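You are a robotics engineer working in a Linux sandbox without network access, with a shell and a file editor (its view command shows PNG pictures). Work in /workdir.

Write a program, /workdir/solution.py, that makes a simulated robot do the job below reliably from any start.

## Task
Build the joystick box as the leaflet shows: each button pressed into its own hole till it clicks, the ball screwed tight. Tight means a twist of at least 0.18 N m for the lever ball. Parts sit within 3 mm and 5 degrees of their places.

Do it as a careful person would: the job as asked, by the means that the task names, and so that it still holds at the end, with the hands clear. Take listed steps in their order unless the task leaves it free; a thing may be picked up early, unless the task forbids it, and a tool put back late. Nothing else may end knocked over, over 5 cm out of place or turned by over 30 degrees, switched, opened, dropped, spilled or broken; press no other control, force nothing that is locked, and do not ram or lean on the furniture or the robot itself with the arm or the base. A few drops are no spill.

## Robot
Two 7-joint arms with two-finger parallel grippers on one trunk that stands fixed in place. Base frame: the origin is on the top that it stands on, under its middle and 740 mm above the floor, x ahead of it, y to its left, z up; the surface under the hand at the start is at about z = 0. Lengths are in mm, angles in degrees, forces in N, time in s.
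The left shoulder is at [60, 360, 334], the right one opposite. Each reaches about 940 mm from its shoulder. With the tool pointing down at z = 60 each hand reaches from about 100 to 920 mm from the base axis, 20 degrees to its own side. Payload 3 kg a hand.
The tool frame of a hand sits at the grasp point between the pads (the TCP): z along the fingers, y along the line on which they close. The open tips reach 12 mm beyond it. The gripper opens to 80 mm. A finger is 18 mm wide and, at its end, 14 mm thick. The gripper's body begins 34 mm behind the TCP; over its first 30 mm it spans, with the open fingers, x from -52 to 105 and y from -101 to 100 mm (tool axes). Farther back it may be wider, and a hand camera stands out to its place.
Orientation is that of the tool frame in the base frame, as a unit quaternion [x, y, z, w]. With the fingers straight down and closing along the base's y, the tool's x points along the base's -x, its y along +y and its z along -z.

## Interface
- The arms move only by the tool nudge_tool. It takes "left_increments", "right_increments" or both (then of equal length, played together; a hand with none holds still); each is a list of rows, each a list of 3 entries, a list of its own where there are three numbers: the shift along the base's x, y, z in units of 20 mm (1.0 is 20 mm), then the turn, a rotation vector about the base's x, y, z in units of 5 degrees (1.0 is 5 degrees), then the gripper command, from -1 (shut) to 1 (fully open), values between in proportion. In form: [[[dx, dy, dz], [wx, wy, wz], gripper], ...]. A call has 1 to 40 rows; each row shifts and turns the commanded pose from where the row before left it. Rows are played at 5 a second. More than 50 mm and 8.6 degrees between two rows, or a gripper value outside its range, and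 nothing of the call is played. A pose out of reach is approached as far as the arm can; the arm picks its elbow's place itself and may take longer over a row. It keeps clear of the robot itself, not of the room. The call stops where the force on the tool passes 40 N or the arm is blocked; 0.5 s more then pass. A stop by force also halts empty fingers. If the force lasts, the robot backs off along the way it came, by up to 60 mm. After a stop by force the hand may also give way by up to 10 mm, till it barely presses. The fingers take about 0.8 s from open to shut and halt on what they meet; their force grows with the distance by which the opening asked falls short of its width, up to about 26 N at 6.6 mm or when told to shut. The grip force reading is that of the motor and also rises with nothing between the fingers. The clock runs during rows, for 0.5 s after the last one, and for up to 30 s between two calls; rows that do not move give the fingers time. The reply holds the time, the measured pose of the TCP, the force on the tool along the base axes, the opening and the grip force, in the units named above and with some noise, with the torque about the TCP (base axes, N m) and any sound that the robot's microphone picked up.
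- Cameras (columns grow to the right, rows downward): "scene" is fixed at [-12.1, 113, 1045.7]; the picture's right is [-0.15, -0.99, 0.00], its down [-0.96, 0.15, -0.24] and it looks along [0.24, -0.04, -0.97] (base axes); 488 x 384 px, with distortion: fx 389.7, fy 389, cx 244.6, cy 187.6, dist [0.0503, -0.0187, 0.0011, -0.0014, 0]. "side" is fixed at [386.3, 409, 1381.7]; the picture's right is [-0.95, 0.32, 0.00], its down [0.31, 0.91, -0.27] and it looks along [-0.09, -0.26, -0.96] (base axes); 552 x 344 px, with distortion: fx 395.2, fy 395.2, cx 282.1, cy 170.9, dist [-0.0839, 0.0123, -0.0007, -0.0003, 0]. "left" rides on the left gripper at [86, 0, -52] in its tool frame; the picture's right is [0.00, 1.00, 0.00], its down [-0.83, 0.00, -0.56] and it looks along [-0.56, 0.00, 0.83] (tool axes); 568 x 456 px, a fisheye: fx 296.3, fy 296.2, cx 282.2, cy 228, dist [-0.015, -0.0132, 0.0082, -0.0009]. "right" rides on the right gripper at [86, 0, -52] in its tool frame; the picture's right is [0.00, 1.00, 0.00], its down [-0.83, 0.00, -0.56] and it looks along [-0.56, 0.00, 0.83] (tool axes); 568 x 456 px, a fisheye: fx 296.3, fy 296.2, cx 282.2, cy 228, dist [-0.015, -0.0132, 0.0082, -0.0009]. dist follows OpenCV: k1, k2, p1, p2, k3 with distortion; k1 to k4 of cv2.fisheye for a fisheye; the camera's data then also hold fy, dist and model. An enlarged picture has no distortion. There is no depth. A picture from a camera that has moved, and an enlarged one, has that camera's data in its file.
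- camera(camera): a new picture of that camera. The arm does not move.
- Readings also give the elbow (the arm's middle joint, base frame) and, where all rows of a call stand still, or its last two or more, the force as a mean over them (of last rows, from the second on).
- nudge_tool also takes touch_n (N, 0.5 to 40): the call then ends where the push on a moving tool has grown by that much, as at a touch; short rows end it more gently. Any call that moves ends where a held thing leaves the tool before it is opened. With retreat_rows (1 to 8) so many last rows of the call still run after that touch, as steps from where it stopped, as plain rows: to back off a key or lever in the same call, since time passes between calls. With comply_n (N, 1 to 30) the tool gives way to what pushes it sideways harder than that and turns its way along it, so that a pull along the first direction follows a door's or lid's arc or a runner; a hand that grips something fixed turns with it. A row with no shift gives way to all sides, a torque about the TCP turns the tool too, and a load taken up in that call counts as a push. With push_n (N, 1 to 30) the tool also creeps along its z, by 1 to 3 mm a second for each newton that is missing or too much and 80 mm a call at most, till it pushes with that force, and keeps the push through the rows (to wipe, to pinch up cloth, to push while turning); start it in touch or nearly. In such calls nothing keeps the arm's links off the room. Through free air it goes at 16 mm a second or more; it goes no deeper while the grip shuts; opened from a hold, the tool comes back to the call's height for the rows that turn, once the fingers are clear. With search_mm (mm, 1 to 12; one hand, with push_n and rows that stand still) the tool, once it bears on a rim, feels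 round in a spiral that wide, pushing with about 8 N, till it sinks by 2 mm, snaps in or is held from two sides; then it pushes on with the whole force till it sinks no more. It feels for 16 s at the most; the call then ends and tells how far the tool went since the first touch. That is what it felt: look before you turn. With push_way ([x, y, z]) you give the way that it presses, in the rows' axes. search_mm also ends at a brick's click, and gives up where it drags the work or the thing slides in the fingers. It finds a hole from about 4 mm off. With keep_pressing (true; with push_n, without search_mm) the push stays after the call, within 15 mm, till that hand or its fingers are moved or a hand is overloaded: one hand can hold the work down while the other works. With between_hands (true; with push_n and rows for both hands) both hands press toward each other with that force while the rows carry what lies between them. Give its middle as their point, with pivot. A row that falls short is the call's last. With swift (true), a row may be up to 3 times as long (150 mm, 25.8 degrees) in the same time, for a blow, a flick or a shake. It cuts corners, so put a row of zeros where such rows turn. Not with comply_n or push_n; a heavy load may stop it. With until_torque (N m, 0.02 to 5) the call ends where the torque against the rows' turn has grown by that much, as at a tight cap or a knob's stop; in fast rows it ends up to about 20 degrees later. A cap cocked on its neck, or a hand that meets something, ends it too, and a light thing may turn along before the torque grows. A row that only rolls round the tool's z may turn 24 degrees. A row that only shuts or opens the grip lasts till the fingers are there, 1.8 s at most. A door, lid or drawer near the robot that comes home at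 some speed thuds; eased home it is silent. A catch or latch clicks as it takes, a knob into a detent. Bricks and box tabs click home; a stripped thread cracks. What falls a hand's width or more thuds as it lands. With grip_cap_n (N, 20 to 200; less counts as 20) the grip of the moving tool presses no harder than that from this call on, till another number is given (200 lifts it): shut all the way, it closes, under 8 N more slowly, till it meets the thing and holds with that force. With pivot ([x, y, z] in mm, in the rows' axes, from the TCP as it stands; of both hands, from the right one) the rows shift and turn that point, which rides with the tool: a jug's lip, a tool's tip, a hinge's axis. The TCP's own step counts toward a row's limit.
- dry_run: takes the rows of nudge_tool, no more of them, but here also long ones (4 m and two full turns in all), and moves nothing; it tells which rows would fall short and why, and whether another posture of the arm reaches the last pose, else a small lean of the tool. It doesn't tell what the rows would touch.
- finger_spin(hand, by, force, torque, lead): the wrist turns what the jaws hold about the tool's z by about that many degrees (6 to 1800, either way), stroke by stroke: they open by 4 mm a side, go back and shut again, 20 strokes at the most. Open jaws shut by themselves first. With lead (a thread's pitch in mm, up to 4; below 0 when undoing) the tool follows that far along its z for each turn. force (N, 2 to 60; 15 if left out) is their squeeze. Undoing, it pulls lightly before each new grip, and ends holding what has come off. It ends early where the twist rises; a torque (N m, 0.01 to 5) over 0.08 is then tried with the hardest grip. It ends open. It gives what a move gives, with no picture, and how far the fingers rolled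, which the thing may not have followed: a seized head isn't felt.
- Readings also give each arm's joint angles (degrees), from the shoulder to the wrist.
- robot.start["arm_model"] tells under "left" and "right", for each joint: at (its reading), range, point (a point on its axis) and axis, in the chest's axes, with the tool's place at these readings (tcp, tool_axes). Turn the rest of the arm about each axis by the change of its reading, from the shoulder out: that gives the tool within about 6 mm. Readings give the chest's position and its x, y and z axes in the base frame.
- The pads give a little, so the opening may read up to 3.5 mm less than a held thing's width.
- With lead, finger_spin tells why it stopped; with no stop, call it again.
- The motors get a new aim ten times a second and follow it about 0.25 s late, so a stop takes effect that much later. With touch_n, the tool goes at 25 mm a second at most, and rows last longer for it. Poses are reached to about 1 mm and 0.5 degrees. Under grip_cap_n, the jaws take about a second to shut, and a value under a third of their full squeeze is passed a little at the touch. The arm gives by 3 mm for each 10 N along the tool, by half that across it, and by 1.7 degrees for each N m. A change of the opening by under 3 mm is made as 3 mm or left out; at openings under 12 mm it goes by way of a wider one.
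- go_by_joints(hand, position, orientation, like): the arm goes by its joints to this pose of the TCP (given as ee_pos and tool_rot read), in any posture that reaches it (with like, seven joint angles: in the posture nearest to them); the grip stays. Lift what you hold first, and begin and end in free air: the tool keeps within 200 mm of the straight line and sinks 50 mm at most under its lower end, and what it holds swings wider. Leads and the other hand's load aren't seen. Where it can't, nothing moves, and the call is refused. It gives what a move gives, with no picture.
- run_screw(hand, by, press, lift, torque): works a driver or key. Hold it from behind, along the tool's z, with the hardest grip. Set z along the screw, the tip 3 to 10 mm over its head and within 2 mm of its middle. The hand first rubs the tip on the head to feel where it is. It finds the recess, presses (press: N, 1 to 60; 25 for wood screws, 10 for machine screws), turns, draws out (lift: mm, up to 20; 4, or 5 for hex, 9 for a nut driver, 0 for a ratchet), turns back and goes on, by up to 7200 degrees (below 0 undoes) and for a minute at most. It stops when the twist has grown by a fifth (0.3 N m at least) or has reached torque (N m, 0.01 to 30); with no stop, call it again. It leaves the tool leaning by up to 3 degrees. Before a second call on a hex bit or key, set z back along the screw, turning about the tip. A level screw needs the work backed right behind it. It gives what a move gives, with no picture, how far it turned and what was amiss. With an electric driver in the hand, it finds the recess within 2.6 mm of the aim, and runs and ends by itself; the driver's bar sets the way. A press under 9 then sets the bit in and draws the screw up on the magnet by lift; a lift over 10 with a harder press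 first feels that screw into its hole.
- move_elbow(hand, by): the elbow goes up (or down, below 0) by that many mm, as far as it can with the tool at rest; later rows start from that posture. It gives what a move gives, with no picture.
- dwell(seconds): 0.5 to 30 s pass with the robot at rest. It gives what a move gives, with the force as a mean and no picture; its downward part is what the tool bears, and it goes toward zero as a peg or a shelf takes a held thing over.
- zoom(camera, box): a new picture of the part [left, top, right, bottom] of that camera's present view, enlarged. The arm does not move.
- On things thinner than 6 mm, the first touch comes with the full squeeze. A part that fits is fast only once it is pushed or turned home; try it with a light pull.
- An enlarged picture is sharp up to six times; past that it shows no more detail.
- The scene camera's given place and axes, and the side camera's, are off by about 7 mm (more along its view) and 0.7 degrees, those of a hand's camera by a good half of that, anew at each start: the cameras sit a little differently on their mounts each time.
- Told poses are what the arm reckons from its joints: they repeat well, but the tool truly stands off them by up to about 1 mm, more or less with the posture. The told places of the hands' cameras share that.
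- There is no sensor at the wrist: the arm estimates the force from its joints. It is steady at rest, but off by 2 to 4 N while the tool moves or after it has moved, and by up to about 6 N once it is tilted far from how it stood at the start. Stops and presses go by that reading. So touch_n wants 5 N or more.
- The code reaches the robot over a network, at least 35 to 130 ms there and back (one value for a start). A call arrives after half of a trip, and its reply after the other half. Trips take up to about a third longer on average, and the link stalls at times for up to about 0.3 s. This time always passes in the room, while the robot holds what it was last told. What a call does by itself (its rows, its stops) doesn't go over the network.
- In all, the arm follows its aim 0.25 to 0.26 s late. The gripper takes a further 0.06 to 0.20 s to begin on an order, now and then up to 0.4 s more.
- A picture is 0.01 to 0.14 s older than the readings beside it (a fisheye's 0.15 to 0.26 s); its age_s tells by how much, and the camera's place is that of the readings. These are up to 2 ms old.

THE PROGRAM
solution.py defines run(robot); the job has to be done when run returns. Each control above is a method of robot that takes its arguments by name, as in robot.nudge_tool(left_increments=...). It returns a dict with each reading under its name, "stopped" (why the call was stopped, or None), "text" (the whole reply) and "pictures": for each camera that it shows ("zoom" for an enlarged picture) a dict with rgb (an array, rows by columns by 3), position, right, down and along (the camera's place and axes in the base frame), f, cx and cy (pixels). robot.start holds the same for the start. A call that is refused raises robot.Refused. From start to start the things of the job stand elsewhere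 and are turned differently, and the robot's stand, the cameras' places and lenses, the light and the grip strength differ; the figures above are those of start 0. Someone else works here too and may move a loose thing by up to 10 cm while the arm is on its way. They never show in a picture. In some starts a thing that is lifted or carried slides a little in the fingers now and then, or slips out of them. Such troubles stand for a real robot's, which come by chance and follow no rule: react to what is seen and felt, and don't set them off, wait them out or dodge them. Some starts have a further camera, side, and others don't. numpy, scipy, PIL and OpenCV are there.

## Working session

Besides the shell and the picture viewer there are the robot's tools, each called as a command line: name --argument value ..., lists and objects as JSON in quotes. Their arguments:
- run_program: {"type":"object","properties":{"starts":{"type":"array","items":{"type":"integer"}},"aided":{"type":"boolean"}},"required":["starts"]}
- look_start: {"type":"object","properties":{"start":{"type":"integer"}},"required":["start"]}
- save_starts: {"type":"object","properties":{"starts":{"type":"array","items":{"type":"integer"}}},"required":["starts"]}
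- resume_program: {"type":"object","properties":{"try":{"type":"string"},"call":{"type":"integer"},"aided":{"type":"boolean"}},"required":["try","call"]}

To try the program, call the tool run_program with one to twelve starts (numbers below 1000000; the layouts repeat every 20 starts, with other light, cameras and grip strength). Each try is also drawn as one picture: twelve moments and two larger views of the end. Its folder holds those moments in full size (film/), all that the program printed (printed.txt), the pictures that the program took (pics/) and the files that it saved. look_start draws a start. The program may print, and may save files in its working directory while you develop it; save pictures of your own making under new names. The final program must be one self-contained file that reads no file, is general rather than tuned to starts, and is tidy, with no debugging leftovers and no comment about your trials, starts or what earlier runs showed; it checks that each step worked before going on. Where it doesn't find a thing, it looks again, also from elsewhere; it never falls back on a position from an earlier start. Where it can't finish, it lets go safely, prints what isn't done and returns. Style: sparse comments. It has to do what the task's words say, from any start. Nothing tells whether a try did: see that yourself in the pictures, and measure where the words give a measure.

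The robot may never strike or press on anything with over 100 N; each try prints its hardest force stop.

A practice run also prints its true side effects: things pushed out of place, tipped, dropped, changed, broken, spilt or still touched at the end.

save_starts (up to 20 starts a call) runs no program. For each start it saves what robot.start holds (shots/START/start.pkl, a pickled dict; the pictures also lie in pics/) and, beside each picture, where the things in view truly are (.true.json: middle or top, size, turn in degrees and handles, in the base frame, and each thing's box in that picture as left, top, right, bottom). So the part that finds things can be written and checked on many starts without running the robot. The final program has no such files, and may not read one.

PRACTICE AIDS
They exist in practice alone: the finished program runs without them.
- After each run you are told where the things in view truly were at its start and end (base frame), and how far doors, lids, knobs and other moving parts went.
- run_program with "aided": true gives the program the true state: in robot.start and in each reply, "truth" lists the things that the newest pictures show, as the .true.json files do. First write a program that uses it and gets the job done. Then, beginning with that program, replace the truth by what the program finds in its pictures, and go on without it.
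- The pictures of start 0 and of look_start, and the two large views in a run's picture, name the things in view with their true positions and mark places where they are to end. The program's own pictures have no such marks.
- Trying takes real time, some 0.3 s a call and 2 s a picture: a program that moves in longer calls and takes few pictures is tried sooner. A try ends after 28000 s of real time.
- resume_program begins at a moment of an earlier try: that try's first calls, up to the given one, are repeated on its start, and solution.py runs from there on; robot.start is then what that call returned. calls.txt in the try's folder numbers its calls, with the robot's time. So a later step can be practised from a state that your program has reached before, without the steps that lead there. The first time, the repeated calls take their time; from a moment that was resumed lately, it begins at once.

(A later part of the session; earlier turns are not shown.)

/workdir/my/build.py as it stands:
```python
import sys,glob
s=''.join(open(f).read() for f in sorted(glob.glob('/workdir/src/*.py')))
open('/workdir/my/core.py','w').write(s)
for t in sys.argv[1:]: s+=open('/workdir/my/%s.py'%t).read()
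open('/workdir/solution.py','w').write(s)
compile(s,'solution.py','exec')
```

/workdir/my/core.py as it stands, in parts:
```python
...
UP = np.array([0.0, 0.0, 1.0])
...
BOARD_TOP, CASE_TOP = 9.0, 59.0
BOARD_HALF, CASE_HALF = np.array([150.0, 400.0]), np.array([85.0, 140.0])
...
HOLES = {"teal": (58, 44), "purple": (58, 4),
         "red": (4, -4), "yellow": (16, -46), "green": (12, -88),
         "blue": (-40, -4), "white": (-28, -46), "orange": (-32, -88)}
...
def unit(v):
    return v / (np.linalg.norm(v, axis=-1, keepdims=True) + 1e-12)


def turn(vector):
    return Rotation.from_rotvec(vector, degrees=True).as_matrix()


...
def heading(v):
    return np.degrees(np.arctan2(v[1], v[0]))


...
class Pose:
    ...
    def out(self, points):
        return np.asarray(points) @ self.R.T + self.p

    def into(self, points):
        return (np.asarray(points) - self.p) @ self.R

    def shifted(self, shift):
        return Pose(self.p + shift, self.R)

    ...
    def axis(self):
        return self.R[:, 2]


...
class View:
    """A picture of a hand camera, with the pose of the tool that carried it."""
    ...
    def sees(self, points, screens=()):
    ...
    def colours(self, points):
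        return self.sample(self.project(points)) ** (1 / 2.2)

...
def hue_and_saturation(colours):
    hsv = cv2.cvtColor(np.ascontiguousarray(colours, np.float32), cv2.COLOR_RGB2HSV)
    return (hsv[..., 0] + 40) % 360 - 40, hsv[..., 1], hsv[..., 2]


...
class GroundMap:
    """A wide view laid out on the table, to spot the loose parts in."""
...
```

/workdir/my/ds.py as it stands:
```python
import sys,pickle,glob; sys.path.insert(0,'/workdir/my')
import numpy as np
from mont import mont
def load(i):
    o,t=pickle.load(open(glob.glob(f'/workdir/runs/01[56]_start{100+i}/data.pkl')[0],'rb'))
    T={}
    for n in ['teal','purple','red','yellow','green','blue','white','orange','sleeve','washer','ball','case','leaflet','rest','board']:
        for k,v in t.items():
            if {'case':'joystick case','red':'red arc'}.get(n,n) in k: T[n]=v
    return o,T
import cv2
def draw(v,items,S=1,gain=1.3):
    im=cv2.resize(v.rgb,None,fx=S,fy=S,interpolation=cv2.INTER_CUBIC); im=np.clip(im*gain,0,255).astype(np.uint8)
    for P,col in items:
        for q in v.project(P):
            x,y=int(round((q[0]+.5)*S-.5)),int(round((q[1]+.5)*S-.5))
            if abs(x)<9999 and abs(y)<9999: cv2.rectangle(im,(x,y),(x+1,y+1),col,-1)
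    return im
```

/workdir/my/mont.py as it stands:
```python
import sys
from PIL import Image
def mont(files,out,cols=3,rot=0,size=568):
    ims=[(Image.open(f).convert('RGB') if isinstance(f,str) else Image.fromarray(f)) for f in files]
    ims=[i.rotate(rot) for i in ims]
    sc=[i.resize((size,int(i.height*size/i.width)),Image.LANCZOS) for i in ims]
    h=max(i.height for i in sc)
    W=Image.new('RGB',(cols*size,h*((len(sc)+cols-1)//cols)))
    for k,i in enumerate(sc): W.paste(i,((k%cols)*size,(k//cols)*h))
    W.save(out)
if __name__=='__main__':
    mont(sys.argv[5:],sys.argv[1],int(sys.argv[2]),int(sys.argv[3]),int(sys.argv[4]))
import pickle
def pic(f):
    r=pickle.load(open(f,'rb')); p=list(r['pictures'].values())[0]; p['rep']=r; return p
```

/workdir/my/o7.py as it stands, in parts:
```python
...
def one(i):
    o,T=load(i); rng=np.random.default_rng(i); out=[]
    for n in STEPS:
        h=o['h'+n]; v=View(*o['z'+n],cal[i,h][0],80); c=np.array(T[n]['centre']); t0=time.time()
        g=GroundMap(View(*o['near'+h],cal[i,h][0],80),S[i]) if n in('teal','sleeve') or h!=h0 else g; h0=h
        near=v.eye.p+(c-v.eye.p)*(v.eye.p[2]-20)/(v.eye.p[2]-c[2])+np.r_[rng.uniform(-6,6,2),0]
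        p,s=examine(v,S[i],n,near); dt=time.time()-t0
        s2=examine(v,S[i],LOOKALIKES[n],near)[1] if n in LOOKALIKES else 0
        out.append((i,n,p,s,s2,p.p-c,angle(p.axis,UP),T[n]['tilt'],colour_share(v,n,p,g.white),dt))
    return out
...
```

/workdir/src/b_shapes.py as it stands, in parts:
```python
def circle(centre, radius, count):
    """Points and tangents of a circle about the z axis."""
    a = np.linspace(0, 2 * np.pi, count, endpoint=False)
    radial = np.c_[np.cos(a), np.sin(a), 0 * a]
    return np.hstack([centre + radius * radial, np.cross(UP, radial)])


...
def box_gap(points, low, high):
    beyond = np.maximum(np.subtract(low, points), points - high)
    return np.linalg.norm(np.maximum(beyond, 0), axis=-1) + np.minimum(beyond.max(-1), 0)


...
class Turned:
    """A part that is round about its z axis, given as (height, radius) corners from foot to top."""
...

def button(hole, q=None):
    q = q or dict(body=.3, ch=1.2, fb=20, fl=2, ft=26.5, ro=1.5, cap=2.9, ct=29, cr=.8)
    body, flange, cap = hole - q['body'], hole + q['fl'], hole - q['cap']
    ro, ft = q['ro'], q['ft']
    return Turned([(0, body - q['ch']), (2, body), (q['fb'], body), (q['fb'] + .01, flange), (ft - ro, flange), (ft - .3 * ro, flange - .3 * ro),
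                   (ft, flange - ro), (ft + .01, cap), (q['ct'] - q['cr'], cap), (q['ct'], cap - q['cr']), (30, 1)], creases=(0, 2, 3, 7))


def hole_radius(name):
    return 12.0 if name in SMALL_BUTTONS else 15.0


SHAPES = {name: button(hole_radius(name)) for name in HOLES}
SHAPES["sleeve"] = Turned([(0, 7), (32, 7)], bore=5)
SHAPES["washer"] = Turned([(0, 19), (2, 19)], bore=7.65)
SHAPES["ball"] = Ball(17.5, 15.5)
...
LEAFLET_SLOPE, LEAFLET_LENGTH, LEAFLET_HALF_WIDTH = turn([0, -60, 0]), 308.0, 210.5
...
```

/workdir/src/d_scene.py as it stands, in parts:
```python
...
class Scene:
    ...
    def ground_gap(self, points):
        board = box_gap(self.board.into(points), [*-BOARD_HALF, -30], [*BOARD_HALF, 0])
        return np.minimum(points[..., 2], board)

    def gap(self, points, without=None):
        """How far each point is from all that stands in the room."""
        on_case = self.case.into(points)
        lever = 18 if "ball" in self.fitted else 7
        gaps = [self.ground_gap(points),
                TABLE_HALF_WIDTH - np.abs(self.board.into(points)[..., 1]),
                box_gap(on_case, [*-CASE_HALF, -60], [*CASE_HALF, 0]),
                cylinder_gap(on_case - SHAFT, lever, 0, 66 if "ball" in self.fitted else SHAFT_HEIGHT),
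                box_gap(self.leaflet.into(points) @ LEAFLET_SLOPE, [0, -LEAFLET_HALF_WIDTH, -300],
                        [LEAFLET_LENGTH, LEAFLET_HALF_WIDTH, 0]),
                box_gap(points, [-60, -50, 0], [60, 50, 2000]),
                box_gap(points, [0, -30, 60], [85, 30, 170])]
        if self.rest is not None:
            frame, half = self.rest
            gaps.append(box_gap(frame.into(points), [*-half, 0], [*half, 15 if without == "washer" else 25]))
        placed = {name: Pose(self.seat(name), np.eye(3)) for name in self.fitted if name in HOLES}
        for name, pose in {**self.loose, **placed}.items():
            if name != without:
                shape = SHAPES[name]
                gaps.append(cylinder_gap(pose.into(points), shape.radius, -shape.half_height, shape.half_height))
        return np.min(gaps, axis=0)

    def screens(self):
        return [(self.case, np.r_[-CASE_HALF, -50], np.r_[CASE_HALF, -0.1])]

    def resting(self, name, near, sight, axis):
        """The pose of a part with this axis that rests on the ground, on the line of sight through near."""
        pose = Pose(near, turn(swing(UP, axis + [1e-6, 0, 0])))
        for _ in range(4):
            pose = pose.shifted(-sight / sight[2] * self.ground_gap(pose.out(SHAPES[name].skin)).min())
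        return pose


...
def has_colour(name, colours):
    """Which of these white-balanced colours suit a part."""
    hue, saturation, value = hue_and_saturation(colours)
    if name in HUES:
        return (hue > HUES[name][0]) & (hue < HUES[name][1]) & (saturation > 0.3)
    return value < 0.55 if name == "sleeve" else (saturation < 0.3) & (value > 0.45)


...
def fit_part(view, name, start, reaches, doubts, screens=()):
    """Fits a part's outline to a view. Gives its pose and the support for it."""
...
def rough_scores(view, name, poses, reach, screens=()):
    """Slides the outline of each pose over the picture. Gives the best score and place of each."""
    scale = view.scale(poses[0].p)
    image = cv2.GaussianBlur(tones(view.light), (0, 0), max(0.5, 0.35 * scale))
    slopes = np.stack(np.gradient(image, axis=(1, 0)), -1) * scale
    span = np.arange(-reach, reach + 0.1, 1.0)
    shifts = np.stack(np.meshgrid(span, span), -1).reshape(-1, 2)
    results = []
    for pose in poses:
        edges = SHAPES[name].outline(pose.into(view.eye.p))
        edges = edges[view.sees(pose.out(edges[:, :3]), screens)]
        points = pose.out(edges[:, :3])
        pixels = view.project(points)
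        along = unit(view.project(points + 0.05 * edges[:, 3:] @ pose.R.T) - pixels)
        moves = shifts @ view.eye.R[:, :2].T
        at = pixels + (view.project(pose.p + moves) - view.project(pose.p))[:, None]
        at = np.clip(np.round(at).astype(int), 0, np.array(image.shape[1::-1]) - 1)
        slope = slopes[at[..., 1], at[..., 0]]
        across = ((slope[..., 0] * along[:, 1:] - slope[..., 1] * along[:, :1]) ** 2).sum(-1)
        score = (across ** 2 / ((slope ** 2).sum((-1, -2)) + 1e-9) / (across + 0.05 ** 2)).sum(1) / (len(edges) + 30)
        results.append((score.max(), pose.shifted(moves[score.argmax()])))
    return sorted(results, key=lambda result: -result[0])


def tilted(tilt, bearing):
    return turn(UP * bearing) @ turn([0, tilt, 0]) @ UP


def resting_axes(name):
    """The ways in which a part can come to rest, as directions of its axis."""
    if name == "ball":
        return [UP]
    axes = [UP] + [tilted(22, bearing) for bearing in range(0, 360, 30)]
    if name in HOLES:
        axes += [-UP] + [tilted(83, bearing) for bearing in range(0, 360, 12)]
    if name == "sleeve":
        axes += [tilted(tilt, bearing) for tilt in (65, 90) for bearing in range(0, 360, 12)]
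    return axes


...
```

```bash
cd /workdir && python3 - <<'E'
s=open('src/b_shapes.py').read()
a=s.index('def button('); b=s.index('def hole_radius')
s=s[:a]+'''def button(hole):
    body, flange, cap = hole - 0.3, hole + 1.9, hole - 2.7
    return Turned([(0, body - 1.2), (2, body), (20, body), (20.01, flange), (25.4, flange), (26.1, flange - 0.6),
                   (26.11, cap), (28.2, cap), (29.3, cap - 1.1), (30, 1)], creases=(0, 2, 3, 6))


'''+s[b:]
s=s.replace('Turned([(0, 19), (2, 19)], bore=7.65)','Turned([(0, 18.85), (2, 18.85)], bore=7.65)')
open('src/b_shapes.py','w').write(s)
s=open('src/d_scene.py').read()
s=s.replace('''        return np.minimum(points[..., 2], board)
''','''        leaflet = box_gap(self.leaflet.into(points) @ LEAFLET_SLOPE, [0, -LEAFLET_HALF_WIDTH, -300],
                          [LEAFLET_LENGTH, LEAFLET_HALF_WIDTH, 0])
        return np.min([points[..., 2], board, leaflet], axis=0)

    def is_flat(self, near, radius):
        gaps = self.ground_gap(circle(np.r_[near[:2], BOARD_TOP + 3], radius, 16)[:, :3])
        return np.ptp(gaps) < 1
''')
s=s.replace('''                box_gap(self.leaflet.into(points) @ LEAFLET_SLOPE, [0, -LEAFLET_HALF_WIDTH, -300],
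                        [LEAFLET_LENGTH, LEAFLET_HALF_WIDTH, 0]),
''','')
a=s.index('def resting_axes'); 
s=s[:a]+'''def resting_axes(name, flat):
    """The ways in which a part can come to rest, as directions of its axis."""
    if name == "ball":
        return [UP]
    tilts = [83] if name in HOLES else [90] if name == "sleeve" else []
    if not flat:
        tilts += [22] if name == "washer" else [22, 65]
    return [UP] + [-UP] * (name in HOLES) + [tilted(tilt, bearing) for tilt in tilts for bearing in range(0, 360, 12)]


def colour_share(view, name, pose, white):
    """How much of what should show a part's colour does so."""
    shape = SHAPES[name]
    points = shape.skin * 0.85
    coloured = points[:, 2] > 4 if name in HOLES else np.ones(len(points), bool)
    if name in HOLES and unit(view.eye.p - pose.p) @ pose.axis < -0.5:
        points, coloured, name = points[points[:, 2] < -12] * 0.7, slice(None), "white"
    points = pose.out(points[coloured])
    points = points[view.sees(points)]
    return has_colour(name, view.colours(points[None]) / white).mean() if len(points) else 0.0


def examine(view, scene, name, near, white, axes=None, reach=9):
    """The pose of a loose part that lies about at near, and the support for it."""
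    sight, shape = unit(near - view.eye.p), SHAPES[name]
    flat = scene.is_flat(near, shape.radius + reach + 5)
    poses = [scene.resting(name, near, sight, axis) for axis in axes or resting_axes(name, flat)]
    if name == "washer":
        poses += [poses[0].shifted(sight / sight[2] * rise) for rise in (6, 12)]
    ranked = [pose for _, pose in rough_scores(view, name, poses, reach, scene.screens())]
    level = [pose for pose in ranked if abs(pose.axis[2]) > 0.999]
    fits = []
    for start in [pose for pose in ranked if abs(pose.axis[2]) <= 0.999][:4] + level:
        is_level = abs(start.axis[2]) > 0.999

        def doubts(pose):
            height = scene.ground_gap(pose.out(shape.skin)).min()
            lean = (pose.axis - start.axis) / (0.005 if is_level else [0.2, 0.2, 0.01 if flat else 0.1])
            return np.r_[height / (20 if name == "washer" else 0.3), lean]

        pose, support = fit_part(view, name, start, (2.5, 2, 1.5, 1, 0.7), doubts, scene.screens())
        support *= min(1, 0.3 + colour_share(view, name, pose, white))
        if is_level or (pose.axis[2] < 0.97 and not scene.is_flat(pose.p, shape.radius + 3)) or pose.axis[2] < 0.3:
            fits.append((support + (0.05 * pose.axis[2] if is_level else 0), pose))
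    support, pose = max(fits, key=lambda fit: fit[0], default=(0, poses[0]))
    return pose, support
'''
open('src/d_scene.py','w').write(s)
s=open('my/o7.py').read()
s=s.replace('examine(v,S[i],n,near)','examine(v,S[i],n,near,g.white)').replace('LOOKALIKES[n],near)','LOOKALIKES[n],near,g.white)')
open('my/o7.py','w').write(s)
E
python3 my/build.py; cd my; OMP_NUM_THREADS=1 python3 o7.py
```

```text
0 teal 0.60 0.00 [1.4 1.  3.2] 86 83 0.97
1 red 0.51 0.54 [2.9 2.  9.2] 0 0 0.95
1 sleeve 0.75 0.00 [-2.3 -0.7  0.2] 0 0 0.93
2 ball 0.83 0.45 [-2.4  1.1 -0.5] 0 0 1.00
4 red 0.59 0.57 [-0.1  0.8  0. ] 0 0 0.92
4 ball 0.84 0.35 [ 2.2  0.5 -0.5] 0 0 1.00
6 washer 0.83 0.23 [-3.2 -2.1 -2.9] 0 0 1.00
8 red 0.64 0.57 [-1.5  0.7 -0.1] 0 0 0.95
8 white 0.47 0.26 [ 0.   2.4 -0. ] 0 0 1.00
9 orange 0.67 0.00 [-2.2 -0.6  0.1] 23 23 1.00
9 washer 0.85 0.24 [-0.3 -0.3 -4.2] 0 0 1.00
12 green 0.46 0.00 [3.3 4.7 8.8] 0 0 0.97
12 orange 0.75 0.00 [ 0.6  0.6 -0.2] 0 0 0.55
13 green 0.61 0.00 [0.3 0.1 0.1] 0 0 0.50
13 washer 0.87 0.24 [-0.7 -1.  -3.5] 0 0 1.00
15 red 0.58 0.57 [-0.   0.   0.1] 0 0 0.97
15 sleeve 0.69 0.00 [-5.7 -0.   7.7] 64 65 0.87
16 green 0.74 0.00 [ 2.3  0.5 -0. ] 0 0 0.97
16 washer 0.88 0.29 [ 2.9 -0.7  0. ] 0 0 1.00
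16 ball 0.87 0.38 [ 3.5 -0.5 -0.6] 0 0 1.00
17 orange 0.62 0.00 [0.6 0.7 0.2] 0 0 0.46
17 washer 0.85 0.29 [-0.8 -0.5 -2.8] 0 0 1.00
18 ball 0.91 0.36 [ 2.3  1.1 -0.3] 0 0 1.00
19 yellow 0.69 0.00 [ 0.8 -0.8 -0.1] 0 0 0.54
teal sup [0.54 0.69] rival 0.0 col 0.68 t 1.0 e [0.1 0.1 0.1]
purple sup [0.47 0.67] rival 0.0 col 0.92 t 0.5 e [0.5 0.2 0.1]
red sup [0.51 0.69] rival 0.58 col 0.7 t 0.6 e [0.1 0.7 0.1]
yellow sup [0.61 0.71] rival 0.0 col 0.54 t 0.5 e [ 0.2 -0.2  0. ]
green sup [0.46 0.71] rival 0.0 col 0.5 t 0.7 e [0.9 0.5 0. ]
blue sup [0.48 0.66] rival 0.0 col 0.85 t 0.6 e [ 0.1 -0.2  0.1]
white sup [0.47 0.58] rival 0.57 col 1.0 t 0.4 e [ 0.1  0.2 -0. ]
orange sup [0.62 0.75] rival 0.0 col 0.46 t 0.5 e [-0.   0.1  0.1]
sleeve sup [0.63 0.73] rival 0.0 col 0.83 t 0.9 e [-0.1  0.1  0. ]
washer sup [0.83 0.88] rival 0.32 col 1.0 t 0.1 e [-0.2  0.2 -0.8]
ball sup [0.71 0.83] rival 0.58 col 1.0 t 0.0 e [ 0.   0.7 -0.5]
```

```bash
cd /workdir/my && cat > o12.py <<'E'
from ds import *; from core import *
cal=pickle.load(open('cal.pkl','rb')); S=pickle.load(open('scenes.pkl','rb')); F=pickle.load(open('fits.pkl','rb')); acc={}
for i in range(20):
    o,T=load(i); W={h:GroundMap(View(*o['near'+h],cal[i,h][0],80),S[i]).white for h in('left','right')}
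    for r in F:
        if r[0]!=i: continue
        n=r[1]; h=o['h'+n]; v=View(*o['z'+n],cal[i,h][0],80); P=SHAPES[n].skin*.85
        if n in HOLES: P=P[P[:,2]>7]
        H,s,val=hue_and_saturation(v.colours(r[2].out(P)[None])/W[h])
        acc.setdefault(n,[]).append([np.median(H),np.median(s),np.median(val),np.percentile(s,20)])
        if r[8]<.6: print(i,n,np.percentile(H,[10,50,90]).round(),np.percentile(s,[10,50,90]).round(2),W[h].round(2))
for n,a in acc.items(): print(n,np.min(a,0).round(2),np.max(a,0).round(2))
E
python3 o12.py
```

```text
12 orange [-2. 18. 22.] [0.06 0.46 0.8 ] [0.52 0.47 0.45]
13 green [116. 138. 169.] [0.2  0.3  0.59] [0.58 0.54 0.55]
17 orange [ 17.  23. 183.] [0.04 0.29 0.7 ] [0.57 0.53 0.53]
19 yellow [42. 46. 75.] [0.07 0.37 0.83] [0.55 0.52 0.51]
teal [164.15   0.4    0.62   0.26] [187.23   0.69   1.29   0.67]
purple [256.97   0.45   0.77   0.4 ] [273.39   0.57   1.21   0.57]
red [-2.64  0.44  1.08  0.24] [3.42 0.8  1.51 0.78]
yellow [40.4   0.37  1.05  0.11] [48.39  0.88  1.75  0.85]
green [128.41   0.3    0.91   0.24] [138.1    0.67   1.32   0.63]
blue [221.     0.46   0.69   0.32] [223.02   0.72   1.74   0.71]
white [4.604e+01 2.000e-02 1.330e+00 1.000e-02] [2.0125e+02 9.0000e-02 1.9600e+00 8.0000e-02]
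orange [16.45  0.29  1.1   0.06] [22.76  0.88  1.79  0.86]
sleeve [3.183e+01 3.000e-02 1.700e-01 2.000e-02] [2.1988e+02 1.4000e-01 4.5000e-01 1.0000e-01]
washer [1.8447e+02 1.0000e-02 8.5000e-01 1.0000e-02] [2.2935e+02 1.5000e-01 1.8400e+00 1.5000e-01]
ball [1.25 0.71 0.57 0.68] [3.56 0.77 1.21 0.74]
```

```bash
cd /workdir && python3 - <<'E'
s=open('src/d_scene.py').read()
a=s.index('def resting_axes'); b=s.index('def colour_share'); c=s.index('def examine')
s=s[:a]+s[b:c]+'''def resting_poses(scene, name, near, sight):
    """The ways in which a part can rest on the line of sight through near."""
    shape = SHAPES[name]
    flat = scene.is_flat(near, shape.radius + 15)
    bases = [BOARD_TOP + 3 - scene.ground_gap(np.r_[near[:2], BOARD_TOP + 3])] if flat else [0, BOARD_TOP]
    bases += [15, 21] if name == "washer" else []
    level = [Pose(near + sight / sight[2] * (base + shape.half_height - near[2]), turn([flip, 0, 0]))
             for base in bases for flip in ((0, 180) if name in HOLES else (0,))]
    tilts = {"ball": [], "washer": [], "sleeve": [90]}.get(name, [83])
    if not flat and name != "ball":
        tilts += [22] if name == "washer" else [22, 65]
    return level, [scene.resting(name, near, sight, tilted(tilt, bearing))
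                   for tilt in tilts for bearing in range(0, 360, 12)]


def examine(view, scene, name, near, white, reach=9, like=None):
    """The pose of a loose part that lies about at near, and the support for it."""
    shape = SHAPES[name]
    level, leaning = ([], []) if like else resting_poses(scene, name, near, unit(near - view.eye.p))
    starts = [like] if like else level
    starts = [pose for _, pose in rough_scores(view, name, starts, reach, scene.screens())]
    starts += [pose for _, pose in rough_scores(view, name, leaning, reach, scene.screens())[:4]]
    fits = [(0, starts[0])]
    for start in starts:
        is_level, flat = abs(start.axis[2]) > 0.999, scene.is_flat(start.p, shape.radius + 4)

        def doubts(pose):
            if is_level:
                return np.r_[(pose.p[2] - start.p[2]) / 0.3, (pose.axis - start.axis) / 0.005]
            return np.r_[scene.ground_gap(pose.out(shape.skin)).min() / 0.3,
                         (pose.axis - start.axis) / [0.2, 0.2, 0.01 if flat else 0.1]]

        pose, support = fit_part(view, name, start, (2.5, 2, 1.5, 1, 0.7), doubts, scene.screens())
        support *= min(1, 0.5 + colour_share(view, name, pose, white))
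        if scene.can_rest(name, pose):
            fits.append((support + (0.05 * pose.axis[2] if is_level else 0), pose))
    support, pose = max(fits, key=lambda fit: fit[0])
    return pose, support
'''
s=s.replace('''    def screens(self):''','''    def can_rest(self, name, pose):
        shape = SHAPES[name]
        if abs(pose.axis[2]) > 0.999:
            foot = self.ground_gap(pose.out(shape.skin * [0.8, 0.8, 1])).min()
            below = self.ground_gap(pose.p - UP * (shape.half_height - 4))
            return foot > -2 and (below < 6 or name == "washer")
        return pose.axis[2] < 0.3 or (pose.axis[2] < 0.97 and not self.is_flat(pose.p, shape.radius + 4))

    def screens(self):''')
s=s.replace('''    results = []
    for pose in poses:
        edges = SHAPES''','''    results = []
    for pose in poses:
        edges = SHAPES''').replace('''    scale = view.scale(poses[0].p)
''','''    if not poses:
        return []
    scale = view.scale(poses[0].p)
''').replace('(saturation > 0.3)\n    return value','(saturation > 0.28)\n    return value')
open('src/d_scene.py','w').write(s)
E
python3 my/build.py; cd my; OMP_NUM_THREADS=1 python3 o7.py
```

```text
0 teal 0.60 0.00 [1.4 1.  3.2] 86 83 0.97
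0 purple 0.41 0.00 [0.6 0.2 1.4] 15 0 1.00
0 sleeve 0.35 0.00 [10.7 -3.7 -9. ] 90 0 0.60
1 purple 0.42 0.00 [ 1.6 -1.   2.4] 15 0 1.00
1 red 0.66 0.59 [-0.4  0.9  0.1] 0 0 0.95
1 sleeve 0.73 0.00 [-2.7 -0.4  1. ] 0 0 0.93
2 purple 0.43 0.00 [1.4 0.6 3.1] 26 0 1.00
2 ball 0.83 0.45 [-2.4  1.2 -0.5] 0 0 1.00
3 teal 0.29 0.00 [ 6.   0.7 -1.8] 83 0 1.00
3 purple 0.65 0.00 [ 2.4  0.4 -1. ] 0 0 1.00
4 teal 0.00 0.00 [  3.9   0.4 -11.6] 0 0 1.00
4 red 0.59 0.56 [-0.2  0.8 -0.1] 0 0 0.93
4 ball 0.84 0.35 [ 2.2  0.5 -0.4] 0 0 1.00
5 orange 0.21 0.00 [-0.  -0.3  1.3] 83 0 1.00
6 orange 0.29 0.00 [-1.5  1.6  1.1] 83 0 0.99
6 sleeve 0.58 0.00 [ 1.2 -3.   1.4] 20 0 1.00
6 washer 0.82 0.23 [-3.  -1.9 -0.3] 0 0 1.00
7 sleeve 0.43 0.00 [ 7.2  8.  -8.9] 90 0 0.54
8 red 0.63 0.57 [-1.5  0.6 -0.2] 0 0 0.96
8 white 0.47 0.24 [0.1 2.4 0.2] 0 0 1.00
8 orange 0.11 0.00 [ 0.8  0.2 -1.5] 180 0 0.00
9 teal 0.28 0.00 [ 7.3 -5.6 -2. ] 83 0 1.00
9 orange 0.67 0.00 [-2.2 -0.6  0.1] 23 23 1.00
9 washer 0.83 0.26 [-0.4 -0.5 -5.9] 0 0 1.00
10 orange 0.12 0.00 [ 1.9 -0.9 -1. ] 180 0 0.00
11 teal 0.26 0.00 [ 1.7 -2.  -1.8] 83 0 0.51
11 orange 0.22 0.00 [4.5 0.1 1.2] 83 0 1.00
12 purple 0.71 0.00 [-1.5  2.6  1. ] 0 0 1.00
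12 blue 0.27 0.00 [1.9 2.9 1. ] 83 0 0.90
12 orange 0.88 0.00 [ 0.6  0.6 -0.1] 0 0 0.55
13 purple 0.17 0.00 [ 1.5 -1.4 -1. ] 180 0 0.08
13 green 0.74 0.00 [ 0.2  0.1 -0.1] 0 0 0.53
15 red 0.60 0.57 [-0.1 -0.  -0. ] 0 0 0.97
15 sleeve 0.69 0.00 [-5.7 -0.   7.7] 64 65 0.87
16 purple 0.27 0.00 [ 1.8 -1.3 -1.9] 83 0 0.42
16 green 0.74 0.00 [2.4 0.3 0.4] 0 0 0.98
16 washer 0.88 0.29 [ 2.9 -0.8  0.1] 0 0 1.00
16 ball 0.88 0.08 [ 3.9 -0.3 -1.5] 0 0 1.00
17 teal 0.51 0.00 [1.7 0.7 3. ] 21 0 1.00
17 orange 0.80 0.00 [ 0.6  0.7 -0. ] 0 0 0.50
18 ball 0.00 0.23 [ 0.9 -0.4  2.7] 0 0 1.00
19 yellow 0.81 0.00 [ 0.8 -0.8 -0.2] 0 0 0.56
19 blue 0.46 0.00 [-0.6 -0.9  3. ] 16 0 1.00
teal sup [0.   0.63] rival 0.0 col 0.51 t 1.0 e [ 1.1  0.  -0.1]
purple sup [0.17 0.65] rival 0.0 col 0.08 t 0.5 e [0.8 0.3 0. ]
red sup [0.59 0.7 ] rival 0.59 col 0.71 t 0.6 e [-0.   0.7  0. ]
yellow sup [0.6  0.72] rival 0.0 col 0.56 t 0.5 e [ 0.4 -0.2 -0. ]
green sup [0.66 0.73] rival 0.0 col 0.53 t 0.6 e [0.8 0.4 0. ]
blue sup [0.27 0.62] rival 0.0 col 0.88 t 0.5 e [ 0.2 -0.1  0.2]
white sup [0.47 0.58] rival 0.4 col 1.0 t 0.4 e [0.1 0.2 0.1]
orange sup [0.11 0.73] rival 0.0 col 0.0 t 0.5 e [ 0.4  0.2 -0. ]
sleeve sup [0.35 0.72] rival 0.0 col 0.54 t 0.9 e [-0.   0.2 -0.1]
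washer sup [0.82 0.88] rival 0.32 col 1.0 t 0.1 e [-0.1  0.2 -0. ]
ball sup [0.   0.82] rival 0.57 col 1.0 t 0.0 e [ 0.   0.6 -0.4]
```

```bash
cd /workdir && python3 - <<'E'
s=open('src/d_scene.py').read()
s=s.replace('''    shifts = np.stack(np.meshgrid(span, span), -1).reshape(-1, 2)
''','''    moves = np.stack(np.meshgrid(span, span), -1).reshape(-1, 2) @ view.eye.R[:, :2].T
    sight = poses[0].p - view.eye.p
    moves -= moves[:, 2:] * sight / sight[2]
''').replace('''        moves = shifts @ view.eye.R[:, :2].T
''','')
s=s.replace('''    def is_flat(self, near, radius):
        gaps = self.ground_gap(circle(np.r_[near[:2], BOARD_TOP + 3], radius, 16)[:, :3])
        return np.ptp(gaps) < 1
''','''    def floor(self, points):
        return BOARD_TOP * np.all(np.abs(self.board.into(points)[..., :2]) < BOARD_HALF, axis=-1)

    def is_flat(self, near, radius):
        ring = circle(near, radius, 16)[:, :3]
        ring[:, 2] = self.floor(ring) + 5
        return np.ptp(ring[:, 2]) == 0 and self.ground_gap(ring).min() > 4.9
''')
s=s.replace("bases = [BOARD_TOP + 3 - scene.ground_gap(np.r_[near[:2], BOARD_TOP + 3])] if flat else [0, BOARD_TOP]","bases = [scene.floor(near)] if flat else [0, BOARD_TOP]")
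open('src/d_scene.py','w').write(s)
E
python3 my/build.py; cd my; OMP_NUM_THREADS=1 python3 o7.py
```

```text
0 teal 0.60 0.00 [1.4 1.  3.2] 86 83 0.97
1 red 0.66 0.59 [-0.5  0.9  0. ] 0 0 0.95
2 ball 0.83 0.45 [-2.4  1.2 -0.5] 0 0 1.00
4 red 0.59 0.58 [-0.2  0.9 -0. ] 0 0 0.93
4 ball 0.84 0.35 [ 2.2  0.5 -0.5] 0 0 1.00
6 washer 0.81 0.23 [-3.  -1.8 -0. ] 0 0 1.00
8 red 0.63 0.57 [-1.5  0.7 -0. ] 0 0 0.96
8 white 0.47 0.24 [-0.   2.4 -0. ] 0 0 1.00
9 orange 0.66 0.00 [-2.2 -0.6  0.1] 23 23 1.00
9 washer 0.82 0.24 [-0.4 -0.5 -6. ] 0 0 1.00
12 orange 0.88 0.00 [ 0.6  0.6 -0. ] 0 0 0.55
13 green 0.74 0.00 [0.2 0.1 0. ] 0 0 0.53
15 red 0.60 0.57 [-0.1 -0.  -0. ] 0 0 0.97
15 sleeve 0.69 0.00 [-5.7 -0.   7.7] 64 65 0.87
16 green 0.74 0.00 [ 2.3  0.5 -0. ] 0 0 0.98
16 washer 0.88 0.29 [ 2.9 -0.7  0. ] 0 0 1.00
16 ball 0.87 0.38 [ 3.5 -0.6 -0.5] 0 0 1.00
17 orange 0.80 0.00 [0.6 0.7 0. ] 0 0 0.50
18 ball 0.91 0.58 [ 2.4  1.2 -0.5] 0 0 1.00
19 yellow 0.81 0.00 [ 0.8 -0.8 -0. ] 0 0 0.56
teal sup [0.54 0.69] rival 0.0 col 0.71 t 1.1 e [0.2 0.1 0. ]
purple sup [0.48 0.66] rival 0.0 col 0.92 t 0.6 e [0.6 0.3 0. ]
red sup [0.59 0.69] rival 0.59 col 0.71 t 0.7 e [-0.   0.7 -0. ]
yellow sup [0.61 0.71] rival 0.0 col 0.56 t 0.6 e [ 0.2 -0.2 -0. ]
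green sup [0.66 0.72] rival 0.0 col 0.53 t 0.7 e [0.8 0.5 0. ]
blue sup [0.52 0.66] rival 0.0 col 0.88 t 0.7 e [ 0.1 -0.1 -0. ]
white sup [0.47 0.59] rival 0.41 col 1.0 t 0.5 e [ 0.1  0.2 -0. ]
orange sup [0.63 0.75] rival 0.0 col 0.5 t 0.6 e [-0.   0.2 -0. ]
sleeve sup [0.63 0.73] rival 0.0 col 0.84 t 1.0 e [-0.1  0.1 -0. ]
washer sup [0.81 0.88] rival 0.32 col 1.0 t 0.2 e [-0.1  0.2 -0. ]
ball sup [0.73 0.83] rival 0.58 col 1.0 t 0.0 e [ 0.   0.7 -0.5]
```

```bash
cd /workdir
ls runs; grep -h -i "fall short" -r runs/*/printed.txt | cut -c1-600 | sort | uniq | shuf -n 8 --random-source=/bin/ls; grep -h -i -E "search|snap|stopped|touch" -r runs/*/printed.txt | cut -c1-420 | sort | uniq | head -30
```

```text
002_start5
003_start0
004_start0
005_start0
006_start0
007_start0
008_start0
009_start0
010_start0
011_start0
012_start0
014_start20
015_start100
015_start101
015_start102
015_start103
015_start104
015_start105
015_start106
015_start107
015_start108
015_start109
016_start110
016_start111
016_start112
016_start113
016_start114
016_start115
016_start116
016_start117
016_start118
016_start119
DRY 0.34970736503601074 {'stopped': None, 'text': 'left hand would fall short: row 1, 2 (row 1: the arm would meet the other arm; short by 42.0 mm and 3.0 degrees; no clear posture reaches the last pose from here)', 'left hand would fall short': 'row 1, 2 (row 1: the arm would meet the other arm; short by 42.0 mm and 3.0 degrees; no clear posture reaches the last pose from here)', 'pictures': {}}
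DRY 0.2849879264831543 {'stopped': None, 'text': 'right hand would fall short: row 1, 2 (row 1: joint 2, 4 at its end (1 is at the shoulder); short by 152.0 mm and 92.0 degrees; no clear posture reaches the last pose from here)', 'right hand would fall short': 'row 1, 2 (row 1: joint 2, 4 at its end (1 is at the shoulder); short by 152.0 mm and 92.0 degrees; no clear posture reaches the last pose from here)', 'pictures': {}}
DRY 0.23178386688232422 {'stopped': None, 'text': "left hand would fall short: row 1, 2 (row 1: the arm would meet the robot's body; short by 60.0 mm and 20.0 degrees; another posture of the arm reaches the last pose)", 'left hand would fall short': "row 1, 2 (row 1: the arm would meet the robot's body; short by 60.0 mm and 20.0 degrees; another posture of the arm reaches the last pose)", 'pictures': {}}
DRY 0.17614459991455078 {'stopped': None, 'text': 'right hand would fall short: row 1, 2 (row 1: joint 2, 4 at its end (1 is at the shoulder); short by 153.0 mm and 0.0 degrees; no clear posture reaches the last pose from here)', 'right hand would fall short': 'row 1, 2 (row 1: joint 2, 4 at its end (1 is at the shoulder); short by 153.0 mm and 0.0 degrees; no clear posture reaches the last pose from here)', 'pictures': {}}
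    ['mean force: [0.31, 1.24, 0.02]', 'torque: [-0.19, 0.06, 0.06]', 'grip_width: 51.9', 'grasp_force: 0.1', 'fingers rolled: 333.0', 'strokes: 4', 'stopped: the twist at the wrist rose to the torque asked for']
    ['mean force: [0.42, 1.2, -0.38]', 'torque: [-0.07, 0.03, 0.04]', 'grip_width: 0.0', 'grasp_force: 19.7', 'fingers rolled: 0.0', 'strokes: 0', 'stopped: the jaws are shut, and hold nothing']
    ['mean force: [0.43, 1.18, -0.36]', 'torque: [-0.06, 0.02, 0.02]', 'grip_width: 0.0', 'grasp_force: 20.5', 'fingers rolled: 0.0', 'strokes: 0', 'stopped: the jaws are shut, and hold nothing']
    ['mean force: [0.44, 1.17, -0.34]', 'torque: [-0.04, 0.03, 0.05]', 'grip_width: 0.0', 'grasp_force: 20.2', 'fingers rolled: 0.0', 'strokes: 0', 'stopped: the jaws are shut, and hold nothing']
    ['mean force: [1.3, 1.08, 0.47]', 'torque: [-0.05, 0.17, -0.02]', 'grip_width: 51.1', 'grasp_force: 0.0', 'fingers rolled: 2.0', 'strokes: 2', 'stopped: the twist at the wrist rose to the torque asked for']
    ['right_force: [-0.1, -1.6, 1.7]', 'right_torque: [0.19, 0.13, 0.05]', 'right_grip_width: 0.0', 'right_grasp_force: 20.4', "stopped in row 11 (right hand): the force on the tool changed by as much as was asked; the commanded pose now lies on the row's line, as far along as the tool got"]
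    ['right_force: [-0.3, 0.0, 1.1]', 'right_torque: [-0.02, 0.13, 0.08]', 'right_grip_width: 32.8', 'right_grasp_force: 25.9', "stopped in row 4 (right hand): the force on the tool changed by as much as was asked; the commanded pose now lies on the row's line, as far along as the tool got"]
    ['right_force: [-1.1, -3.2, 24.2]', 'right_mean force: [-1.6, -3.94, 25.66]', 'right_torque: [0.07, 0.17, 0.15]', 'right_grip_width: 0.0', 'right_grasp_force: 17.7', 'heard: snap']
    ['right_force: [-5.4, -6.3, 24.8]', 'right_mean force: [-5.39, -5.79, 24.73]', 'right_torque: [-0.02, 0.36, 0.01]', 'right_grip_width: 0.0', 'right_grasp_force: 20.1', 'heard: snap']
    ['right_force: [-7.1, -10.7, 27.5]', 'right_mean force: [-6.99, -10.66, 27.21]', 'right_torque: [-0.03, 0.23, 0.04]', 'right_grip_width: 0.0', 'right_grasp_force: 20.0', 'heard: snap']
    ['right_force: [0.0, -2.1, 1.8]', 'right_torque: [0.27, 0.14, 0.12]', 'right_grip_width: 0.0', 'right_grasp_force: 18.0', "stopped in row 13 (right hand): the force on the tool changed by as much as was asked; the commanded pose now lies on the row's line, as far along as the tool got"]
    ['right_force: [0.2, 0.1, 2.4]', 'right_torque: [0.12, 0.11, 0.11]', 'right_grip_width: 0.0', 'right_grasp_force: 19.8', "stopped in row 12 (right hand): the force on the tool changed by as much as was asked; the commanded pose now lies on the row's line, as far along as the tool got"]
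    ['right_force: [0.4, -1.2, 1.7]', 'right_mean force: [-0.3, -0.86, 7.14]', 'right_torque: [0.18, 0.13, 0.1]', 'right_grip_width: 32.8', 'right_grasp_force: 25.7', 'the right tool went since the first touch: [-0.9, -3.2, -13.2]', 'stopped in row 3 (right hand): it sank and bears again, or is held from two sides; the commanded pose is now the measured one']
    ['torque: [-0.06, -0.01, 0.04]', 'grip_width: 37.1', 'grasp_force: 26.3', "left joints allow a turn about the tool's z of: [220.0, -40.0]", "stopped in row 4 (left hand): the force on the tool changed by as much as was asked; the commanded pose now lies on the row's line, as far along as the tool got"]
    ['torque: [-0.07, 0.03, 0.03]', 'grip_width: 0.0', 'grasp_force: 20.1', "left joints allow a turn about the tool's z of: [220.0, -70.0]", "stopped in row 6 (left hand): the force on the tool changed by as much as was asked; the commanded pose now lies on the row's line, as far along as the tool got"]
    ['torque: [-0.11, 0.06, 0.03]', 'grip_width: 33.5', 'grasp_force: 26.0', "left joints allow a turn about the tool's z of: [210.0, -90.0]", "stopped in row 5 (left hand): the force on the tool changed by as much as was asked; the commanded pose now lies on the row's line, as far along as the tool got"]
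    ['torque: [0.03, 0.06, -0.01]', 'grip_width: 37.1', 'grasp_force: 26.1', "left joints allow a turn about the tool's z of: [220.0, -60.0]", "stopped in row 5 (left hand): the force on the tool changed by as much as was asked; the commanded pose now lies on the row's line, as far along as the tool got"]
    ['torque: [0.13, -0.07, 0.04]', 'grip_width: 12.5', 'grasp_force: 26.2', "left joints allow a turn about the tool's z of: [230.0, -90.0]", "stopped in row 10 (left hand): the force on the tool changed by as much as was asked; the commanded pose now lies on the row's line, as far along as the tool got"]
DRY 0.17614459991455078 {'stopped': None, 'text': 'right hand would fall short: row 1, 2 (row 1: joint 2, 4 at its end (1 is at the shoulder); short by 153.0 mm and 0.0 degrees; no clear posture reaches the last pose from here)', 'right hand would fall short': 'row 1, 2 (row 1: joint 2, 4 at its end (1 is at the shoulder); short by 153.0 mm and 0.0 degrees; no clear posture reaches the last pose from here)', 'picture
DRY 0.18600726127624512 {'stopped': None, 'text': 'every row is in reach', 'every row is in reach': '', 'pictures': {}}
DRY 0.23178386688232422 {'stopped': None, 'text': "left hand would fall short: row 1, 2 (row 1: the arm would meet the robot's body; short by 60.0 mm and 20.0 degrees; another posture of the arm reaches the last pose)", 'left hand would fall short': "row 1, 2 (row 1: the arm would meet the robot's body; short by 60.0 mm and 20.0 degrees; another posture of the arm reaches the last pose)", 'pictures': {}}
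DRY 0.2849879264831543 {'stopped': None, 'text': 'right hand would fall short: row 1, 2 (row 1: joint 2, 4 at its end (1 is at the shoulder); short by 152.0 mm and 92.0 degrees; no clear posture reaches the last pose from here)', 'right hand would fall short': 'row 1, 2 (row 1: joint 2, 4 at its end (1 is at the shoulder); short by 152.0 mm and 92.0 degrees; no clear posture reaches the last pose from here)', 'pictur
DRY 0.34970736503601074 {'stopped': None, 'text': 'left hand would fall short: row 1, 2 (row 1: the arm would meet the other arm; short by 42.0 mm and 3.0 degrees; no clear posture reaches the last pose from here)', 'left hand would fall short': 'row 1, 2 (row 1: the arm would meet the other arm; short by 42.0 mm and 3.0 degrees; no clear posture reaches the last pose from here)', 'pictures': {}}
STOP stopped in row 10 (left hand): the force on the tool changed by as much as was asked; the 
STOP stopped in row 11 (right hand): the force on the tool changed by as much as was asked; the commanded pose now lies on the row's line, as far along as the tool got
STOP stopped in row 12 (right hand): the force on the tool changed by as much as was asked; the commanded pose now lies on the row's line, as far along as the tool got
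STOP stopped in row 13 (right hand): the force on the tool changed by as much as was asked; the commanded pose now lies on the row's line, as far along as the tool got
STOP stopped in row 4 (left hand): the force on the tool changed by as much as was asked; the c
STOP stopped in row 4 (right hand): the force on the tool changed by as much as was asked; the commanded pose now lies on the row's line, as far along as the tool got
STOP stopped in row 5 (left hand): the force on the tool changed by as much as was asked; the c
```

```bash
cd /workdir && cat my/base.py; cat my/showdry.py; head -c 1500 runs/008*/calls.txt; ls runs/011*/
```

```text
import numpy as np, cv2, pickle
from scipy.spatial.transform import Rotation as Rot
DOWN = Rot.from_quat([0,1,0,0])
def ori(yaw=0, pitch=0):
    return Rot.from_euler('z',yaw,degrees=True)*Rot.from_euler('y',pitch,degrees=True)*DOWN
class A:
    def __init__(s,robot):
        s.r=robot; s.st=robot.start; s.g={'left':1,'right':1}; s.n=0; s.c={h:s.pose(h) for h in s.g}
    def pose(s,h): return np.array(s.st[h+'_ee_pos'],float), Rot.from_quat(s.st[h+'_tool_rot'])
    def go(s,h,p=None,R=None,g=None,step=40,hold=0,**kw):
        p0,R0=s.c[h]
        p=p0 if p is None else np.array(p,float); R=R0 if R is None else R
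        if g is not None: s.g[h]=g
        d=p-p0; w=(R*R0.inv()).as_rotvec(degrees=True)
        n=int(max(1,np.ceil(np.linalg.norm(d)/step),np.ceil(np.linalg.norm(w)/8)))
        rows=[[list(d/n/20),list(w/n/5),s.g[h]]]*n+[[[0,0,0],[0,0,0],s.g[h]]]*hold
        while rows:
            s.st=s.r.nudge_tool(**{h+'_increments':rows[:40]},**kw); rows=rows[40:]
            if s.st['stopped']: print('STOP',s.st['stopped'][:90]); break
        q,Q=s.pose(h); s.c[h]=(q,R) if s.st['stopped'] else (p,R)
        print(h,'at',q,'err',np.round(q-p,1),round(np.degrees((Q*R.inv()).magnitude()),1),'F',s.st[h+'_force'],'w',s.st[h+'_grip_width'],'t',s.st['clock'])
        if not s.st['stopped'] and np.linalg.norm(q-p)>1.5 and not kw and hold!=1:
            print('   REBASE'); s.c[h]=(q,R); return s.go(h,p,R,hold=1)
        return s.st
    def save(s,rep,name):
        pickle.dump(rep,open(name+'.pkl','wb'))

H={'teal':(58,44),'purple':(58,4),'red':(4,-4),'yellow':(16,-46),'green':(12,-88),'blue':(-40,-4),'white':(-28,-46),'orange':(-32,-88)}
def T(st,n):
    for t in st['truth']:
        if n in t['name'] : return t
def tr(a,n,cam='scene'):
    r=a.r.camera(camera=cam)
    for m in n.split():
        t=T(r,m); print('   TRUE',m,t and (t['centre'],t['yaw'],t['tilt'],t['foot_top_z']))
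def txt(r,h):
    print('   ',[l.replace(h+'_','') for l in r['text'].split('\n') if not l.startswith(('left_' if h=='right' else 'right_','chest',h+'_joint',h+'_elbow',h+'_ee',h+'_tool',h+'_force','clock'))])
def gw(w): return w/40-1
def shot(a,h,name,box=[214,250,354,390]):
    r=a.r.zoom(camera=h,box=box); r['pose']=a.pose(h); a.save(r,name)

def dry(a,h,poses):
    p0,R0=a.c[h]; rows=[]
    for p,R in poses:
        p=np.array(p,float); rows.append([list((p-p0)/20),list((R*R0.inv()).as_rotvec(degrees=True)/5),a.g[h]]); p0,R0=p,R
    return a.r.dry_run(**{h+'_increments':rows})
import pickle,sys,re,collections
o=pickle.load(open(sys.argv[1],'rb'))
def code(t):
    if 'every row' in t: return '##'
    c='j' if 'at its end' in t else 'b' if "robot's body" in t else 'o' if 'other arm' in t else 's' if 'itself' in t else '?'
    return c+('+' if 'another posture' in t else '.')
for h in ('right','left'):
  print(h,'yaw -180..150; pitch blocks',sorted({k[3] for k in o}))
  for p in dict.fromkeys(k[1] for k in o):
    print(f'{str(p):13}',' | '.join(''.join(code(o[h,p,y,pi]) for y in range(-180,180,30)) for pi in sorted({k[3] for k in o})))
print(collections.Counter(re.sub(r'[-\d.]+','N',re.sub(r'^.*?\(row','',t)) for t in o.values()).most_common(14))
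1 2.3 s nudge_tool
2 2.4 s dry_run
3 2.5 s dry_run
4 2.5 s dry_run
5 2.6 s dry_run
6 2.7 s dry_run
7 4.1 s nudge_tool
8 5.7 s nudge_tool
9 7.0 s nudge_tool
10 8.2 s nudge_tool
11 9.6 s nudge_tool
12 10.8 s nudge_tool
13 13.4 s nudge_tool
14 15.4 s nudge_tool
15 15.5 s camera
16 16.5 s nudge_tool
17 18.9 s nudge_tool
18 19.6 s nudge_tool
19 21.2 s nudge_tool
20 22.2 s nudge_tool
21 24.6 s nudge_tool
22 25.8 s nudge_tool
23 26.6 s nudge_tool
24 28.8 s nudge_tool
25 29.7 s nudge_tool
26 30.9 s nudge_tool
27 31.0 s camera
28 32.5 s nudge_tool
29 32.6 s camera
30 32.7 s zoom
31 34.3 s nudge_tool
32 34.4 s camera
33 35.4 s nudge_tool
34 35.4 s zoom
35 37.6 s nudge_tool
36 38.4 s nudge_tool
37 38.5 s camera
38 39.3 s nudge_tool
39 39.3 s camera
40 40.7 s nudge_tool
41 43.1 s nudge_tool
42 44.5 s nudge_tool
43 44.5 s zoom
44 44.6 s camera
45 46.6 s nudge_tool
46 47.9 s nudge_tool
47 48.0 s zoom
48 48.0 s camera
49 49.7 s nudge_tool
50 49.8 s camera
51 49.9 s zoom
52 114.6 s finger_spin
53 114.7 s camera
54 114.7 s zoom
55 152.6 s finger_spin
56 152.7 s camera
57 152.8 s zoom
58 165.2 s finger_spin
59 165.3 s camera
60 165.4 s zoom
61 167.1 s nudge_tool
62 167.2 s zoom
calls.txt
dry.pkl
film
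film.png
pics
printed.txt
solution.py
```

```bash
cd /workdir/my && python3 - <<'E'
from ds import *; from core import *
S=pickle.load(open('scenes.pkl','rb')); cal=pickle.load(open('cal.pkl','rb')); ims=[]
for i in (0,4,9,13):
    o,T=load(i); print(i,{k:T['rest'][k] for k in T['rest'] if k not in('box','name')},T['washer']['centre'],T['ball']['centre'],S[i].rest[0].p,heading(S[i].rest[0].R[:,0]),S[i].rest[1])
    ims.append(o['zwasher'][0]['rgb'])
mont(ims,'m1.png',4,0,400)
E
```

```text
0 {'centre': [325.0, 395.0, 17.0], 'size': [110.0, 40.0, 16.0], 'yaw': -90.0, 'tilt': 0, 'foot_top_z': [9.0, 25.0]} [325.0, 361.0, 22.0] [348.0, 472.0, 26.0] [324. 411.   0.] 89.99999999999999 [37. 20.]
4 {'centre': [275.0, 395.0, 17.0], 'size': [110.0, 40.0, 16.0], 'yaw': -90.0, 'tilt': 0, 'foot_top_z': [9.0, 25.0]} [275.0, 361.0, 22.0] [298.0, 477.0, 26.0] [278. 409.   0.] 89.99999999999999 [39. 20.]
9 {'centre': [325.0, 245.0, 17.0], 'size': [110.0, 40.0, 16.0], 'yaw': -90.0, 'tilt': 0, 'foot_top_z': [9.0, 25.0]} [325.0, 211.0, 22.0] [396.0, 351.0, 26.0] [325. 265.   0.] 89.99999999999999 [33. 19.]
13 {'centre': [325.0, 245.0, 17.0], 'size': [110.0, 40.0, 16.0], 'yaw': -90.0, 'tilt': 0, 'foot_top_z': [9.0, 25.0]} [325.0, 211.0, 22.0] [354.0, 373.0, 26.0] [325. 263.   0.] 89.99999999999999 [33. 19.]
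```

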